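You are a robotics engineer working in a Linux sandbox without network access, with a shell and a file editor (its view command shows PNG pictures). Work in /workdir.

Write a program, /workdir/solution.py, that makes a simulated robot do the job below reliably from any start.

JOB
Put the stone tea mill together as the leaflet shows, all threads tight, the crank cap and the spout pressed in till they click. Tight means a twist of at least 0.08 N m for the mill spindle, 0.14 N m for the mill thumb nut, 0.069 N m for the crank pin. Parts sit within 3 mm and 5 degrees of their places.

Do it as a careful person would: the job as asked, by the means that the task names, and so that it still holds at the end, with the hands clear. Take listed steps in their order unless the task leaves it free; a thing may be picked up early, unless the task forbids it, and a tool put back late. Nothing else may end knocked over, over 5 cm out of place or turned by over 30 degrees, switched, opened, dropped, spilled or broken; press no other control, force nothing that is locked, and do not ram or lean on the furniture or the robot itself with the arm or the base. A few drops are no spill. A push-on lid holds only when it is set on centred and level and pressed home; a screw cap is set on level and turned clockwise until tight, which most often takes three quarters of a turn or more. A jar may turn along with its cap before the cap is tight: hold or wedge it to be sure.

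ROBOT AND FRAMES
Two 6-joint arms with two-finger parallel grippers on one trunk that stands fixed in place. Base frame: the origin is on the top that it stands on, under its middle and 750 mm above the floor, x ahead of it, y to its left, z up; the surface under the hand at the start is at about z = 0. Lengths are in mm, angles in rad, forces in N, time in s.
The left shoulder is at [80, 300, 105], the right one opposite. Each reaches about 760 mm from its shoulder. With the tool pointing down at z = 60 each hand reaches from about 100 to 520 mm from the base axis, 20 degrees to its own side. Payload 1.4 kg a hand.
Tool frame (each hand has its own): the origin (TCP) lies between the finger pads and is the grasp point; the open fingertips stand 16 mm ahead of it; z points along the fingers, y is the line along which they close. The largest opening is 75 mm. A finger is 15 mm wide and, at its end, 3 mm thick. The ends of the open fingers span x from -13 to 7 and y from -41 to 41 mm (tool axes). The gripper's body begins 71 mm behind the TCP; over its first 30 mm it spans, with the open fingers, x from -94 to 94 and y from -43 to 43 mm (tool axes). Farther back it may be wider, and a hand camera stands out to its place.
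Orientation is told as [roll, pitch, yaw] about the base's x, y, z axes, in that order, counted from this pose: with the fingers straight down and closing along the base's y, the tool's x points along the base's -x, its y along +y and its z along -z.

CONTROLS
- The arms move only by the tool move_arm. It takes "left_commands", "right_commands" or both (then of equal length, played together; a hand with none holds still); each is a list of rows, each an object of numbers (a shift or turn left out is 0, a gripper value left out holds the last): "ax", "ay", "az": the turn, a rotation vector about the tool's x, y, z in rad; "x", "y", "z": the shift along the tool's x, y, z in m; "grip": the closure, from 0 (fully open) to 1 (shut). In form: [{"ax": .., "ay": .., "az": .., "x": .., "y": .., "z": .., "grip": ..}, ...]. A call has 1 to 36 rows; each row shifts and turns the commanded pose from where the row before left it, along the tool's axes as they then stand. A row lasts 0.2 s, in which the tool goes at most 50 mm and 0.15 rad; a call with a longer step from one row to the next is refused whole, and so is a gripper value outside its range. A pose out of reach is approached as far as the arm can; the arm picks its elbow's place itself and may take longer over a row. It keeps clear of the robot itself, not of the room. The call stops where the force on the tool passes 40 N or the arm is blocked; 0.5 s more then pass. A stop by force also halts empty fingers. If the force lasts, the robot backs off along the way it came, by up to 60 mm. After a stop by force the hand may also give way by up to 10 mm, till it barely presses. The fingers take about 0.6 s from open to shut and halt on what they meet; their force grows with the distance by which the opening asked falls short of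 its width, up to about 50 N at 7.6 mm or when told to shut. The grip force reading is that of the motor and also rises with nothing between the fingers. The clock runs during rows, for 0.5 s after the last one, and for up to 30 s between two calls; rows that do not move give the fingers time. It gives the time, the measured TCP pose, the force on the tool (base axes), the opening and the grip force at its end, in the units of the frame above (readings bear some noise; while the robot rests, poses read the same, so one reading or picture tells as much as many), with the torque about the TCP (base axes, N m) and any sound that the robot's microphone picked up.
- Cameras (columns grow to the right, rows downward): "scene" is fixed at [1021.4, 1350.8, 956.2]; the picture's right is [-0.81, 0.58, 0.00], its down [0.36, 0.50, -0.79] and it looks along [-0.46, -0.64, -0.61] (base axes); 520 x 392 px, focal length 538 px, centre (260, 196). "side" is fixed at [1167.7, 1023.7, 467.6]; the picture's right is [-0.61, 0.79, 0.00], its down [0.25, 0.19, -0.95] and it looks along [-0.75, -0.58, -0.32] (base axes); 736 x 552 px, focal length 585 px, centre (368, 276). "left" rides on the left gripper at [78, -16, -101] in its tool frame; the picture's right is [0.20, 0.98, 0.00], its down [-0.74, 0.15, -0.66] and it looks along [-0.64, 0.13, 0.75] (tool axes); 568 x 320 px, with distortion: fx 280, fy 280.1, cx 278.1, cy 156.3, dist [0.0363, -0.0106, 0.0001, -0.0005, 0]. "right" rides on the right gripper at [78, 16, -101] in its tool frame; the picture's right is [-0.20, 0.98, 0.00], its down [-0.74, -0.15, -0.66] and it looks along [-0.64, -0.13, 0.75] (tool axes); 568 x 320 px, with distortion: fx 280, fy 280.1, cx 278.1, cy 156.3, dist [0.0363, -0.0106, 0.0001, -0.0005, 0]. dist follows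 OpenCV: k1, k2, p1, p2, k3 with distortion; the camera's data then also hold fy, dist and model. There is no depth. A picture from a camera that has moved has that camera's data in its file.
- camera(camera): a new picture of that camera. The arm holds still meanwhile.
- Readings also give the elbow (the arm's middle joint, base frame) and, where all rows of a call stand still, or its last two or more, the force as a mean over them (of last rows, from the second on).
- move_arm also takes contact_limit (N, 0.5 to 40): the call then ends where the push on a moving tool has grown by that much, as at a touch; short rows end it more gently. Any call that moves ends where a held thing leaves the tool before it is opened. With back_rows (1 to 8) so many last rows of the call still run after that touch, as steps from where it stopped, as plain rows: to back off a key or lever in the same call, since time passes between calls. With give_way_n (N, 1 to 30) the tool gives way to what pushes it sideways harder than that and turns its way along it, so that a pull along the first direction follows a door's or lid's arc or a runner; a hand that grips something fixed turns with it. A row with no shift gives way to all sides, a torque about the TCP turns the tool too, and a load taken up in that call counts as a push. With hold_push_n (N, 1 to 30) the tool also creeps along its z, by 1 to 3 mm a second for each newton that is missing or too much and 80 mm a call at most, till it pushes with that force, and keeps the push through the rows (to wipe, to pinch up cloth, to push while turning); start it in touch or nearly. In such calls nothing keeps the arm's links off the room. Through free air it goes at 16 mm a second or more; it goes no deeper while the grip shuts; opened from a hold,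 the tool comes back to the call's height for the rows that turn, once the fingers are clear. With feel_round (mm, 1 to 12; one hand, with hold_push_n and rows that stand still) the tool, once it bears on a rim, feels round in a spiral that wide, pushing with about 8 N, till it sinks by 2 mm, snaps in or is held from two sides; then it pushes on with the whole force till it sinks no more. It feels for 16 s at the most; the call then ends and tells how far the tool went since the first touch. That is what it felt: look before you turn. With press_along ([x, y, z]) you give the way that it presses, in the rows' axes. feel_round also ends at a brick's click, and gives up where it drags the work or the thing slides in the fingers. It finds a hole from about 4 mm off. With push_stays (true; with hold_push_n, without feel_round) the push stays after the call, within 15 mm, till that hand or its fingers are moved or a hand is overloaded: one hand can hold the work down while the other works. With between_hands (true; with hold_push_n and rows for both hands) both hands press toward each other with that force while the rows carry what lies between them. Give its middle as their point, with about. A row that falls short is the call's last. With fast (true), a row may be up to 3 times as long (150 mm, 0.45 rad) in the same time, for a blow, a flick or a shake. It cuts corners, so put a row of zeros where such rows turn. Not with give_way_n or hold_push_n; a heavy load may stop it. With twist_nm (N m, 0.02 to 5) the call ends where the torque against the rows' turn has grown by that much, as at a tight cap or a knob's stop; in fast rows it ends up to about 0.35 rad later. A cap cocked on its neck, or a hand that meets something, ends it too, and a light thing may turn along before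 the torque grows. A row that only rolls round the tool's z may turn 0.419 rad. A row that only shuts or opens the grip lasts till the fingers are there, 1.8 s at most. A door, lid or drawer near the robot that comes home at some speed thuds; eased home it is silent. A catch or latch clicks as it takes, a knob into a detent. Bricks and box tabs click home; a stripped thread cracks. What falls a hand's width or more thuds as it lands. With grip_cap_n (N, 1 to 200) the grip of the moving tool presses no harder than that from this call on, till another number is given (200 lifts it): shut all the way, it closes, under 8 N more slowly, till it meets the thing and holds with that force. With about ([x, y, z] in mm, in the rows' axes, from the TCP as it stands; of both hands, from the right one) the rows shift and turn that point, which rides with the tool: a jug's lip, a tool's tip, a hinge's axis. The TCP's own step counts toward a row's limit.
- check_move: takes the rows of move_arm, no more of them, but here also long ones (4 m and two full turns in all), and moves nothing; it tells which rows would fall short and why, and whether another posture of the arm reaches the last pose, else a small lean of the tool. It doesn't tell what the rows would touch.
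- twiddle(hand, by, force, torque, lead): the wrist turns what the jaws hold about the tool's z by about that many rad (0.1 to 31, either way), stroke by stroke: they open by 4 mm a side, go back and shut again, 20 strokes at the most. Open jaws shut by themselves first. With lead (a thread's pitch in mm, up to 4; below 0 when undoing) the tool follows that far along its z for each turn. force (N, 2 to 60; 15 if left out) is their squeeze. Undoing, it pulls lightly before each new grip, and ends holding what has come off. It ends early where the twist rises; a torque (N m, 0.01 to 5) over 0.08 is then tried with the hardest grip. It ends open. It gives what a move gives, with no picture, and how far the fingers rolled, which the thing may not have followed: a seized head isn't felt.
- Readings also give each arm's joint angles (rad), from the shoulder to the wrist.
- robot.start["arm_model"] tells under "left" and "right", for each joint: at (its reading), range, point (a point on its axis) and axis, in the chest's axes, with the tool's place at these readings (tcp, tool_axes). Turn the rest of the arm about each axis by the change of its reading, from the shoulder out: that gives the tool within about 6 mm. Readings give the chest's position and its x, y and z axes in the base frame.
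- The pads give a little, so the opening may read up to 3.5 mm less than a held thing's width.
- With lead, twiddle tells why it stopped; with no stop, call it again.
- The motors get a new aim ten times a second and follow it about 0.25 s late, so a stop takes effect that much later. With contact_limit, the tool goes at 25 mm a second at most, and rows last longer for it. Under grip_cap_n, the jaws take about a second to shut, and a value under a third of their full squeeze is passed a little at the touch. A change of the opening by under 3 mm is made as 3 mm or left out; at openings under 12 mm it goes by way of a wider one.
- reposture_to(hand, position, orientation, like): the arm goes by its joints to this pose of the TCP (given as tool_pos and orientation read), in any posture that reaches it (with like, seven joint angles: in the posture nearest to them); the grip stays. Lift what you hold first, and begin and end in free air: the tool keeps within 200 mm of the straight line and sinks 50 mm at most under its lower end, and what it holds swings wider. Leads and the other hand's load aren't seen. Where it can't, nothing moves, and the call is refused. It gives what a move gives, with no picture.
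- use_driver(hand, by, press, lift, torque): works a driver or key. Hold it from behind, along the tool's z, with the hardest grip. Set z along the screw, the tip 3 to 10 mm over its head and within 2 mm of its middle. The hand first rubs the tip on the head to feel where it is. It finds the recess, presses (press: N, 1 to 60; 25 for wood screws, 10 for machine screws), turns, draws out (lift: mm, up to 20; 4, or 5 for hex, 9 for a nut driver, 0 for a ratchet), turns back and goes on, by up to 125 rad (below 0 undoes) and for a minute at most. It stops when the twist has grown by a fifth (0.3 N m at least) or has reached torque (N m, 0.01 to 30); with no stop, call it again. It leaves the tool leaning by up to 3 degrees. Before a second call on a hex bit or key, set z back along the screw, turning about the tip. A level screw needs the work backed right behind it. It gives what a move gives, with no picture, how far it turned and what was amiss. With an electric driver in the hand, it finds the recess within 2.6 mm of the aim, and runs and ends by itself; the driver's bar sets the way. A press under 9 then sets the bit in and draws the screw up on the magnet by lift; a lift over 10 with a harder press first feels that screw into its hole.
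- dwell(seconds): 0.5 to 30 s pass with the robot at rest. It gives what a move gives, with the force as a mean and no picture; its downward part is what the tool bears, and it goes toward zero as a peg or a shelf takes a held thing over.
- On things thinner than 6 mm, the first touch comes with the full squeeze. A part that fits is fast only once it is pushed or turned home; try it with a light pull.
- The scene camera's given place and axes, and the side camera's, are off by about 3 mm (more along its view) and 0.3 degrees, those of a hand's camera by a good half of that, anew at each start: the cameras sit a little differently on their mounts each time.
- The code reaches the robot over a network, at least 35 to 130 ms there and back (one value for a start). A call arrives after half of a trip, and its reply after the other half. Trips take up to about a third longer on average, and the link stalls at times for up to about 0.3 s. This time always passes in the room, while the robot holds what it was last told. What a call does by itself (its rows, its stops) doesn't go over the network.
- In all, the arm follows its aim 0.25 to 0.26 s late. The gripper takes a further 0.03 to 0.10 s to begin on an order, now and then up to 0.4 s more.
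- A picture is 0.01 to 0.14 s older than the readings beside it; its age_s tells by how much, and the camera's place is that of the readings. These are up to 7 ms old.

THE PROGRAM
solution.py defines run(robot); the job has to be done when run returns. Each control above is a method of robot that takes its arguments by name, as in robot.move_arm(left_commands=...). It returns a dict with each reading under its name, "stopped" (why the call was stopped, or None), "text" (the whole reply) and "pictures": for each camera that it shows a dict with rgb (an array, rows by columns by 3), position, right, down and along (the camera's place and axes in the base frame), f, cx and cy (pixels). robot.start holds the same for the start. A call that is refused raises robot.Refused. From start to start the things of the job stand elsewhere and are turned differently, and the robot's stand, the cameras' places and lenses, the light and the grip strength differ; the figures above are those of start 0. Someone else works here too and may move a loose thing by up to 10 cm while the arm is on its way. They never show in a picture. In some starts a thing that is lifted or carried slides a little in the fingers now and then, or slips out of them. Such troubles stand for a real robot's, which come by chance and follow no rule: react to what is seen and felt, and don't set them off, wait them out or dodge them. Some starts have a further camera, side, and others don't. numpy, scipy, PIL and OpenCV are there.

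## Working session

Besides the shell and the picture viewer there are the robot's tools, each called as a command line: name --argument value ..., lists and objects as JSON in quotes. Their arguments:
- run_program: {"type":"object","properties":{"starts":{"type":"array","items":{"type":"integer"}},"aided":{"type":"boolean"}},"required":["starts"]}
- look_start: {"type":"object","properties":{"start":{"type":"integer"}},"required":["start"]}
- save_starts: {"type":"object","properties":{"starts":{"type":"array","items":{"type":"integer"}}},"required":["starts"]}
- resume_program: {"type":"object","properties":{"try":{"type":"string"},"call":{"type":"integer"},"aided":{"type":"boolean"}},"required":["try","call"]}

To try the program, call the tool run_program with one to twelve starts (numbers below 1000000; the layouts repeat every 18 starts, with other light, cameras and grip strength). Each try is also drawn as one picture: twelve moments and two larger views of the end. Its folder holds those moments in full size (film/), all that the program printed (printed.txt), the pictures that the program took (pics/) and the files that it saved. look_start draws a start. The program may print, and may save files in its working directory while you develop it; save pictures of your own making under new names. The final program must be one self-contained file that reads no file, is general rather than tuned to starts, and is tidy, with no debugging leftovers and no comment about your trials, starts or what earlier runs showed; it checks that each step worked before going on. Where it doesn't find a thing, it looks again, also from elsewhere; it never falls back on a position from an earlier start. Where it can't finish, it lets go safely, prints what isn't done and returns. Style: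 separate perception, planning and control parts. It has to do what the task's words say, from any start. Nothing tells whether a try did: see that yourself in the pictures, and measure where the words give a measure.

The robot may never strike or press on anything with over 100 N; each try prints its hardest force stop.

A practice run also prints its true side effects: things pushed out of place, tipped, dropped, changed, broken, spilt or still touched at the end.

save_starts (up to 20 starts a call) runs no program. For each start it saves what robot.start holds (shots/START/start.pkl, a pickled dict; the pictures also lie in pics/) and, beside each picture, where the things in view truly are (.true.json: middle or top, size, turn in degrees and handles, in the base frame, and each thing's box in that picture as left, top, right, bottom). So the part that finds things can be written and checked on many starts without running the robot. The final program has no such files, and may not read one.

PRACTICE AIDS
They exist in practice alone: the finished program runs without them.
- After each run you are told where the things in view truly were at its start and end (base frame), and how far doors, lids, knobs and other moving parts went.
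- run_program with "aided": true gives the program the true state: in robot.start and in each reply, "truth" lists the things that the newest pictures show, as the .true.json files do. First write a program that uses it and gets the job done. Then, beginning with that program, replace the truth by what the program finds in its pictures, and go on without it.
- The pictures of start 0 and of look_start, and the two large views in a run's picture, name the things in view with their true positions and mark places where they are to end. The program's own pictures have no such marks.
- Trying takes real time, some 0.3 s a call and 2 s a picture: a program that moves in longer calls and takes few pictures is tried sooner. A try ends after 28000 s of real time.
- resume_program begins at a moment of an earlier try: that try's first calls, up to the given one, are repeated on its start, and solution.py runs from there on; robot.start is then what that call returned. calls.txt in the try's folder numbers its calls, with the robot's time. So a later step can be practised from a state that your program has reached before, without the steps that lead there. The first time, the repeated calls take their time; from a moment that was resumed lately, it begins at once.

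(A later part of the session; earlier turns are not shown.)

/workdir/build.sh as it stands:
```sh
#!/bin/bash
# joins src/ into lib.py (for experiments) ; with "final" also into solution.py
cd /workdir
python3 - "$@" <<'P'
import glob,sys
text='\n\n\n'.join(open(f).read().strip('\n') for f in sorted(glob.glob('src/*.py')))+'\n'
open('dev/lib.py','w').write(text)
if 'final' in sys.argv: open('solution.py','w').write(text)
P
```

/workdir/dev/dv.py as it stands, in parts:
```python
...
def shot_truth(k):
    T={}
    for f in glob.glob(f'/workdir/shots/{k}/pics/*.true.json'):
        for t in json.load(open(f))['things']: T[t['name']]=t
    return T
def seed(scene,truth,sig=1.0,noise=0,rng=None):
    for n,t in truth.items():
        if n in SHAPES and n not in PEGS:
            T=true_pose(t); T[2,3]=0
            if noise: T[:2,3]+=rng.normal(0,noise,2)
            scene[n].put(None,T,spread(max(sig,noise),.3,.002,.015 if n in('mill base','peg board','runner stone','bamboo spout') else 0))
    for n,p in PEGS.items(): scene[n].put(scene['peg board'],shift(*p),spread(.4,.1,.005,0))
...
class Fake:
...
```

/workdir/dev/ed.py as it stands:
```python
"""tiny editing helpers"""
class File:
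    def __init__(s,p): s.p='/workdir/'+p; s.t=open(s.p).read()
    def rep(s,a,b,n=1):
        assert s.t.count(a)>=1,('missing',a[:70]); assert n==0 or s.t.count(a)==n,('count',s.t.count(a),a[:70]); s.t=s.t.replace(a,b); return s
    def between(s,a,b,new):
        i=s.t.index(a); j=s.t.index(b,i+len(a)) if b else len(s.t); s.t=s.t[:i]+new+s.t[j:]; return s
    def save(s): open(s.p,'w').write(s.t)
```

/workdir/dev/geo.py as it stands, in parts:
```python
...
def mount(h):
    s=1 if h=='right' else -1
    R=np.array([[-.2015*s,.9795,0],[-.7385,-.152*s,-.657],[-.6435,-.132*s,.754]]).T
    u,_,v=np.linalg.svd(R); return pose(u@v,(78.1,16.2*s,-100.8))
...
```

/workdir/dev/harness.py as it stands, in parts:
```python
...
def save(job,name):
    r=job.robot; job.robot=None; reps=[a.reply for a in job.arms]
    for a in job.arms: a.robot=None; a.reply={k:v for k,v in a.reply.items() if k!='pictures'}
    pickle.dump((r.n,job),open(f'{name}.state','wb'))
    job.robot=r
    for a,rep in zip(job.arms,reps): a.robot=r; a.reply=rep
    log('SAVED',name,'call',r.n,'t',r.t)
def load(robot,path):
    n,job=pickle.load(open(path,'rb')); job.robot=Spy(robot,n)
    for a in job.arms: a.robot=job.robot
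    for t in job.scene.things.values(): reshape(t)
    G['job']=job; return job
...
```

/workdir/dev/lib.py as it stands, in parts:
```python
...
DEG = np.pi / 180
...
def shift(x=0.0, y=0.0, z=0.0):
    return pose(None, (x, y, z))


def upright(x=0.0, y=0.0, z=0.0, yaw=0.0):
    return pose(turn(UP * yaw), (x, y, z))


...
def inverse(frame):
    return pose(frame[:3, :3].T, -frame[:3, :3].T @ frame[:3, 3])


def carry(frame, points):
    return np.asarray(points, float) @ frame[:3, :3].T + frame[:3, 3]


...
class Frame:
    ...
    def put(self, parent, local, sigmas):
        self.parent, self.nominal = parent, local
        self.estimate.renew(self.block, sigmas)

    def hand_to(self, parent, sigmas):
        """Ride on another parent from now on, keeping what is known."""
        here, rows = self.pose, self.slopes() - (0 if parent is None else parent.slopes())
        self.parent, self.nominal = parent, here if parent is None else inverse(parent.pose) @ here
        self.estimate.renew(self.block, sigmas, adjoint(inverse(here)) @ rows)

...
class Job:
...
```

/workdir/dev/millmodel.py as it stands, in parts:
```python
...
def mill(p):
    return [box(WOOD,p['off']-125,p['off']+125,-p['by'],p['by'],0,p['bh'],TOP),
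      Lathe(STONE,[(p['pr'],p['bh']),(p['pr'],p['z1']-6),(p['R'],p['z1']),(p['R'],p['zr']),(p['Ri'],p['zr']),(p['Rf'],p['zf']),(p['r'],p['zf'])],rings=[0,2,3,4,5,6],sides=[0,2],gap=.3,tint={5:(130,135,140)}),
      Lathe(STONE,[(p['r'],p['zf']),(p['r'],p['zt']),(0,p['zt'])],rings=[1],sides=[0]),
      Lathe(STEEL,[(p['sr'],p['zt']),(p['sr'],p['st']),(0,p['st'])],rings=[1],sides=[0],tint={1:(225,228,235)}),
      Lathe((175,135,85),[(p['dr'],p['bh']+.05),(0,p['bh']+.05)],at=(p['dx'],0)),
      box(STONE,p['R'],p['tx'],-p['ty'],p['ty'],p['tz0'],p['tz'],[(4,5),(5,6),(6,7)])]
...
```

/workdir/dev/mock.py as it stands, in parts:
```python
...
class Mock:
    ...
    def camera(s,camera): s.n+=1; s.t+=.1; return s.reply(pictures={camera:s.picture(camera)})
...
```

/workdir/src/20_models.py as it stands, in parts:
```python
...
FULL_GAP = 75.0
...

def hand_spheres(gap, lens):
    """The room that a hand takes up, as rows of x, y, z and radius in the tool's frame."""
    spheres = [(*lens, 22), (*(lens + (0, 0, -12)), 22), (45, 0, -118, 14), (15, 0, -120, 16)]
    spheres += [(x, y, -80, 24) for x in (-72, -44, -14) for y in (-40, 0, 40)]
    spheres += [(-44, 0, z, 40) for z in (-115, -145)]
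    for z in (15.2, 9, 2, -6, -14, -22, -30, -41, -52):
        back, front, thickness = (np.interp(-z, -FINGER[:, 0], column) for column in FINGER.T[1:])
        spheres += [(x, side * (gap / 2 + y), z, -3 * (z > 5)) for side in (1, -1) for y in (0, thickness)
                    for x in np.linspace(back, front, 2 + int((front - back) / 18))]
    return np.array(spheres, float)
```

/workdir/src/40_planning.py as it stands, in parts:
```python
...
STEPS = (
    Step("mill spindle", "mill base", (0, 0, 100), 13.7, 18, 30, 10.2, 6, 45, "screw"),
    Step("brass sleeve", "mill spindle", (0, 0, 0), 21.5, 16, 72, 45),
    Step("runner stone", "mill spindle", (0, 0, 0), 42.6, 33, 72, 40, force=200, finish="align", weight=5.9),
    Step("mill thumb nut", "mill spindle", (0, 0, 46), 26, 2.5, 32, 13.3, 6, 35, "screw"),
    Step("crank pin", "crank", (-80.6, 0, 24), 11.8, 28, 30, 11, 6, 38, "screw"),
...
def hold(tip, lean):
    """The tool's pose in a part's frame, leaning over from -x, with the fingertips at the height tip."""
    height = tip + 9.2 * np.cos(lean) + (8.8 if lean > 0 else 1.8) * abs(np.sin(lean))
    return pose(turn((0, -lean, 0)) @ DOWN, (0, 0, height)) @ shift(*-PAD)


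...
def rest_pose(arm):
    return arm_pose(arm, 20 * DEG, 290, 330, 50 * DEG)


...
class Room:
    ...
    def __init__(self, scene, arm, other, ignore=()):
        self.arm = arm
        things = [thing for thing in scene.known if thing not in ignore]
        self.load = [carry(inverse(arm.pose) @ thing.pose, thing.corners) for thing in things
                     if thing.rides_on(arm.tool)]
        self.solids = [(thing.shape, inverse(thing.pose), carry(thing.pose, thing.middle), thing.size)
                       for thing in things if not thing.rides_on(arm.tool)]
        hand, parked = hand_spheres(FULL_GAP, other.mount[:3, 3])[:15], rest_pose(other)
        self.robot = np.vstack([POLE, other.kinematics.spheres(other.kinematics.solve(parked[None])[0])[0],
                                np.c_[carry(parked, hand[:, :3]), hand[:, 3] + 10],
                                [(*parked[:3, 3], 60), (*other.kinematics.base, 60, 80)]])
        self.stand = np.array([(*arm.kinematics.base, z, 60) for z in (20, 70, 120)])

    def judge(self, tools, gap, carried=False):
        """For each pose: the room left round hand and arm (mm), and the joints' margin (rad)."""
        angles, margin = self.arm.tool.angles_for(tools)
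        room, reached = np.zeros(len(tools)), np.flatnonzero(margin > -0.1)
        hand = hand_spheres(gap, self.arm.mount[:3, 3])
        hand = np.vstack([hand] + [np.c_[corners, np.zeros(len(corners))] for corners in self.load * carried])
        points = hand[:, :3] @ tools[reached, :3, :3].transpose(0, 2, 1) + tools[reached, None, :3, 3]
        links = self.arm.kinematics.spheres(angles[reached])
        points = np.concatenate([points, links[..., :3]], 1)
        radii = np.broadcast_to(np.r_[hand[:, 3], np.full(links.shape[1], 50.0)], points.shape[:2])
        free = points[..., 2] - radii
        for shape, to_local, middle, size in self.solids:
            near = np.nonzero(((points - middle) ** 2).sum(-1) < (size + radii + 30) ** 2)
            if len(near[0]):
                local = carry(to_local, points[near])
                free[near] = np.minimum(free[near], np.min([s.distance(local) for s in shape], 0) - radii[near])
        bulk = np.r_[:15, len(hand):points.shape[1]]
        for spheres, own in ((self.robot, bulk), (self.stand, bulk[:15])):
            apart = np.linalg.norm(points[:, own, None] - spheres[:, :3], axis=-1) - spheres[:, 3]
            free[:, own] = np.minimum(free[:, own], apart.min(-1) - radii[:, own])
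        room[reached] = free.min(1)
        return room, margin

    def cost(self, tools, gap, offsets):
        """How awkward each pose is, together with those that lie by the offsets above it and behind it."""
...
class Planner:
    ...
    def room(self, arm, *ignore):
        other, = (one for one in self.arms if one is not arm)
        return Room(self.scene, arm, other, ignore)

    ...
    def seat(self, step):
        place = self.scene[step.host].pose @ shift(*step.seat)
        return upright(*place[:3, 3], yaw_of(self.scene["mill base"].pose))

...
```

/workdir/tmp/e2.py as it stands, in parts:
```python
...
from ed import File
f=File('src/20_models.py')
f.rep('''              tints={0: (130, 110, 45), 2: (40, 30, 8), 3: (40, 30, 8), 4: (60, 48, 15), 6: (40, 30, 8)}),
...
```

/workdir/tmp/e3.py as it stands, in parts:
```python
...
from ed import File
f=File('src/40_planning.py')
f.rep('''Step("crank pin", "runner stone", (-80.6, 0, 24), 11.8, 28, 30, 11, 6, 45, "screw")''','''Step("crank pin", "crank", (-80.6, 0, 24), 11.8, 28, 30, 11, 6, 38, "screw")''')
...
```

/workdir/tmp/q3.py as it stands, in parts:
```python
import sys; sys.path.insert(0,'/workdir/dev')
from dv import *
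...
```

View /workdir/tmp/a.png

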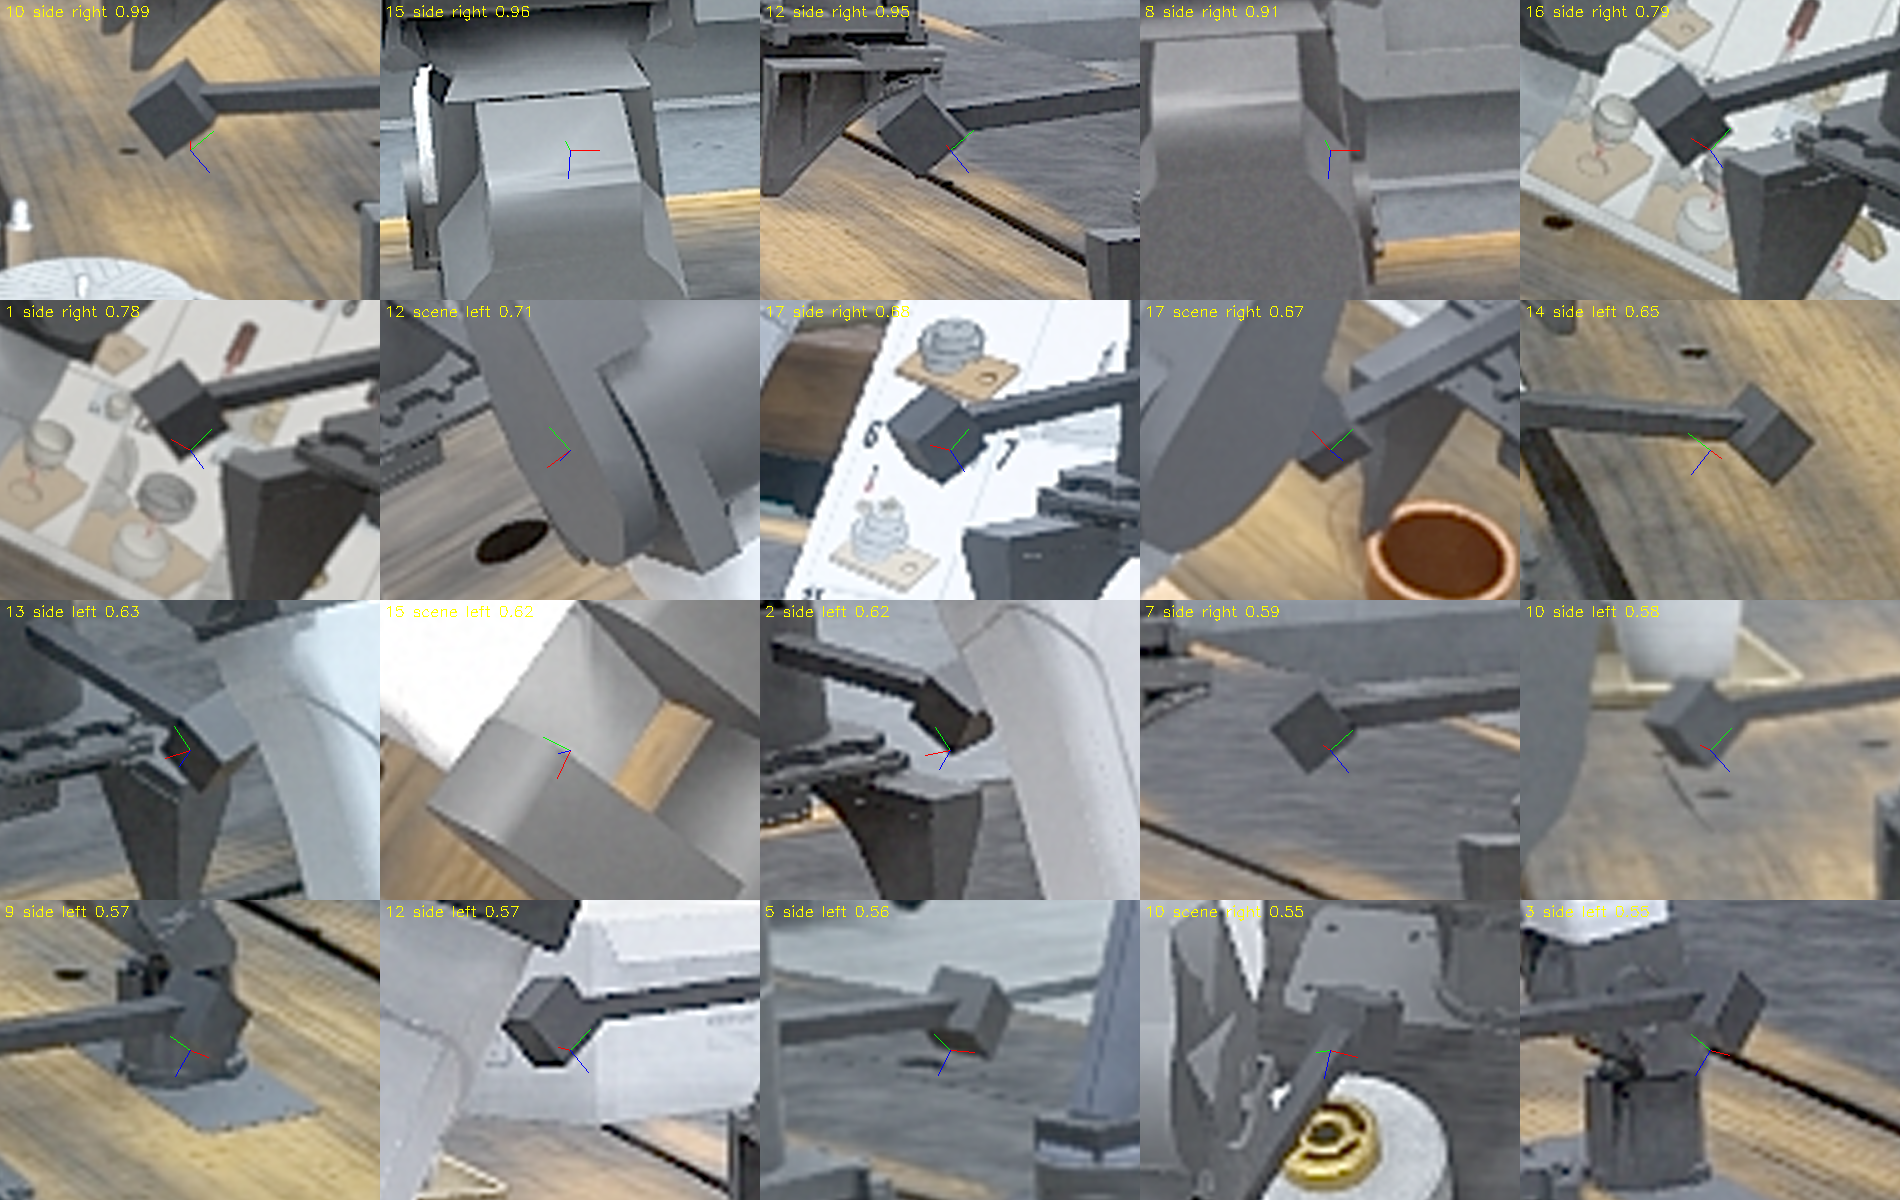

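```bash
cd /workdir; cat > tmp/e1.py <<'E'
import sys; sys.path.insert(0,'dev')
from ed import File
f=File('src/20_models.py')
f.rep('''def hand_spheres(gap, lens):''','''def hand_spheres(gap, mount):''')
f.rep('''    spheres = [(*lens, 22), (*(lens + (0, 0, -12)), 22), (45, 0, -118, 14), (15, 0, -120, 16)]
''','''    camera = mount @ shift(z=-13)
    spheres = [(*camera[:3, 3], 15), (58, 0, -114, 12), (38, 0, -117, 12), (15, 0, -120, 16)]
    spheres += [(*carry(camera, corner), 7) for corner in itertools.product((-7.5, 7.5), repeat=3)]
''')
f.save()
f=File('src/40_planning.py')
f.rep('''        hand, parked = hand_spheres(FULL_GAP, other.mount[:3, 3])[:15], rest_pose(other)
''','''        hand, parked = hand_spheres(FULL_GAP, other.mount), rest_pose(other)
        hand = hand[hand[:, 3] > 10]
''')
f.rep('hand_spheres(gap, self.arm.mount[:3, 3])','hand_spheres(gap, self.arm.mount)')
f.rep('''        bulk = np.r_[:15, len(hand):points.shape[1]]
        for spheres, own in ((self.robot, bulk), (self.stand, bulk[:15])):''','''        bulk = np.flatnonzero(hand[:, 3] > 10)
        for spheres, own in ((self.robot, np.r_[bulk, len(hand):points.shape[1]]), (self.stand, bulk)):''')
f.save()
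E
python3 tmp/e1.py; ./build.sh; cat > tmp/p3.py <<'E'
import sys; sys.path.insert(0,'/workdir/dev')
from harness import *
from mock import Mock
def scan(job,label):
    sc=job.scene; P=job.planner; M=job.mill.pose; line=label
    for st in STEPS[:-1]:
        th=sc[st.name]; host=sc[st.host]; th.put(host,inverse(host.pose)@P.seat(st),np.zeros(6))
    st=STEPS[-1]; th=sc[st.name]; a=job.arms[int(M[1,3]<0)]
    ways=list(itertools.product((12,17,22,27),(0,np.pi),np.arange(-36,37,3),(1.5,5)))
    ways=[w for w in ways if w[3]<2 or w[0]<20]
    holds=np.array([upright(x,yaw=y)@hold(t,l*DEG) for x,y,l,t in ways])
    for th_ in (0,5,10,15,20,25):
        job.mill.put(None,M@shift(-90)@upright(yaw=th_*DEG*np.sign(M[1,3]))@shift(90),np.zeros(6)); room=P.room(a,th)
        c=room.cost(shift(z=1)@P.seat(st)@holds,32,((0,0),(8,0),(20,0)))
        if np.isfinite(c.min()):
            i=c.argmin(); r,m=room.judge(np.array([shift(z=z)@P.seat(st)@holds[i] for z in (1,9,21)]),32)
            line+=' | %d: c%.1f x%d l%d t%d r%.0f m%.2f'%(th_,c[i],ways[i][0],ways[i][2],ways[i][3],r.min(),m.min())
            if c[i]<1.5: break
    print(line)
for k in (0,3,4,5,6,9,14,7,11):
    job=Job(Fake(k)); seed(job.scene,shot_truth(k)); scan(job,'%2d'%k)
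for s in (18,21,22,23,24,27,32,25):
    job=load(Fake(s%18),f'runs/013_start{s}/trouble.state'); e=job.scene.estimate; a=job.active or job.arms[0]
    for t in job.scene.things.values():
        if t.parent is a.tool: t.hand_to(None,np.zeros(6))
    scan(job,'run %d'%s)
E
python3 tmp/p3.py; for s in 19 26; do grep -h "snap" runs/013_start$s/log.txt | cut -c1-150; done
```

```text
 0 | 5: c2.2 x12 l-12 t5 r6 m0.06 | 10: c1.1 x27 l-12 t1 r9 m0.07
 3 | 5: c1.8 x12 l-12 t5 r5 m0.07 | 10: c0.9 x27 l-12 t1 r10 m0.08
 4
 5 | 25: c1.1 x27 l-12 t1 r9 m0.08
 6
 9
14 | 15: c1.3 x27 l-12 t1 r9 m0.07
 7 | 0: c0.4 x27 l-12 t1 r10 m0.17
11 | 0: c0.5 x27 l-12 t1 r9 m0.16
 734 1185.4 r press                n3  p(305,-117,87) lag(39.7,35.3,43.3) F(1,1,16) Tz0.02 g0.0/3  heard: snap
 717 1084.7 r press                n2  p(287,-186,89) lag(45.1,22.7,35.7) F(5,-4,25) Tz0.04 g0.0/0  heard: snapTraceback (most recent call last):
  File "/workdir/tmp/p3.py", line 23, in <module>
    job=load(Fake(s%18),f'runs/013_start{s}/trouble.state'); e=job.scene.estimate; a=job.active or job.arms[0]
  File "/workdir/dev/harness.py", line 64, in load
    n,job=pickle.load(open(path,'rb')); job.robot=Spy(robot,n)
                                                  ~~~^^^^^^^^^
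  File "/workdir/dev/harness.py", line 5, in __init__
    def __init__(s,r,n=0): s.r=r; s.start=r.start; s.Refused=r.Refused; s.truth={}; s.n=n; s.t=r.start['t']; s.note(r.start)
                                                             ^^^^^^^^^
AttributeError: 'Fake' object has no attribute 'Refused'
```

View /workdir/runs/013_start32/film.png

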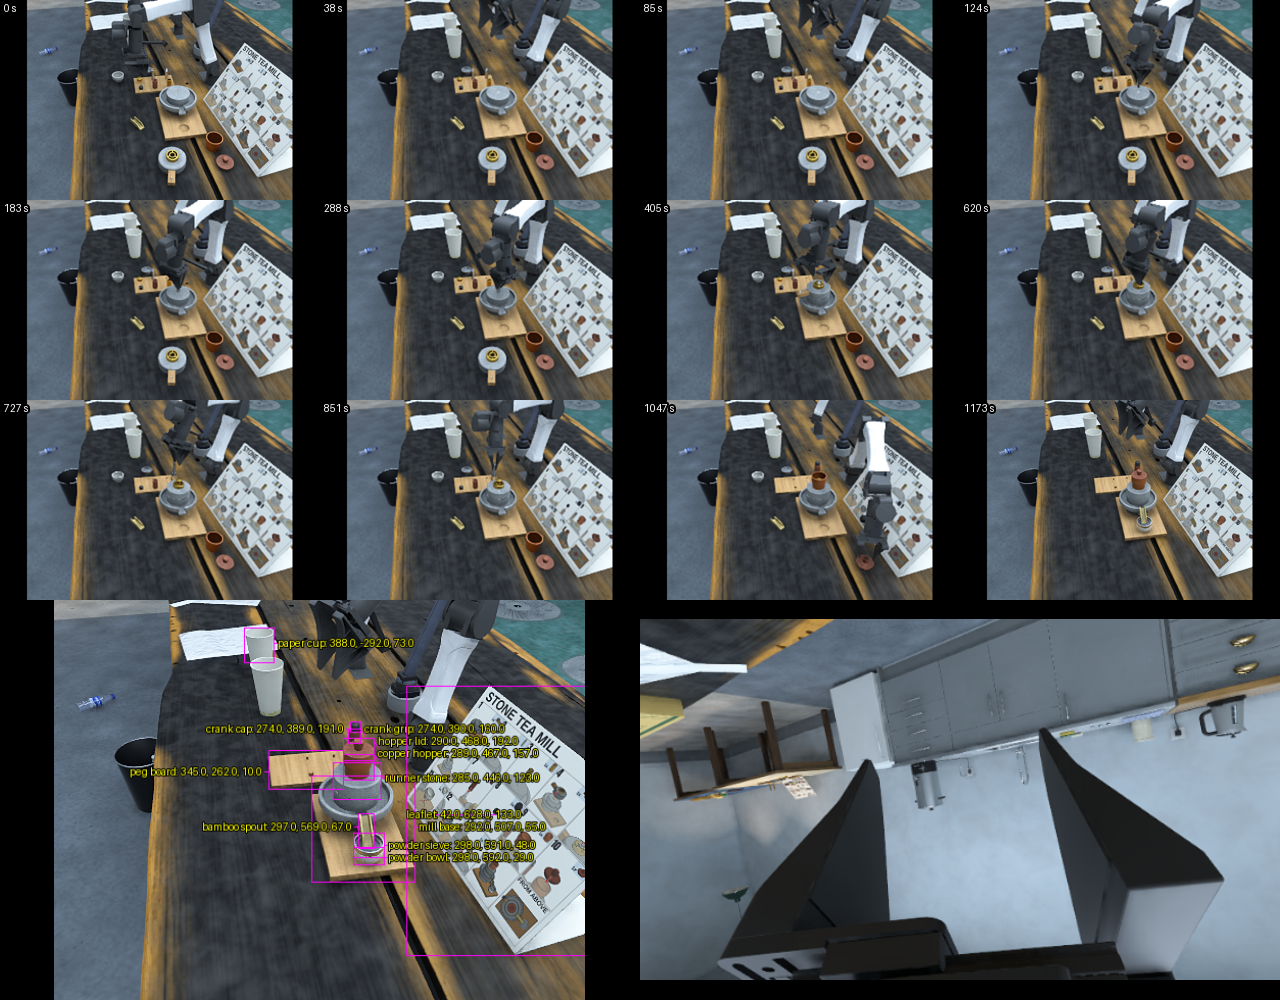

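```bash
cd /workdir && wc -l src/*.py && cat build.sh && cat solution.py
```

```text
   23 src/00_head.py
  203 src/10_geometry.py
  113 src/20_models.py
   59 src/25_kinematics.py
  459 src/30_perception.py
  357 src/40_planning.py
  136 src/50_control.py
  269 src/60_job.py
 1619 total
#!/bin/bash
# joins src/ into lib.py (for experiments) ; with "final" also into solution.py
cd /workdir
python3 - "$@" <<'P'
import glob,sys
text='\n\n\n'.join(open(f).read().strip('\n') for f in sorted(glob.glob('src/*.py')))+'\n'
open('dev/lib.py','w').write(text)
if 'final' in sys.argv: open('solution.py','w').write(text)
P
import sys; sys.path.insert(0,'/workdir/dev')
from harness import *
def run(robot):
    job=fresh(robot); job.rise(); k=start_number()%18
    record_survey(job)
    if k in (0,1,7,8,12,14): tolerant(job,range(12))
    else: ghosts(job); tolerant(job,[9,10,11])
    try: job.park()
    except Trouble as e: print(e)
```

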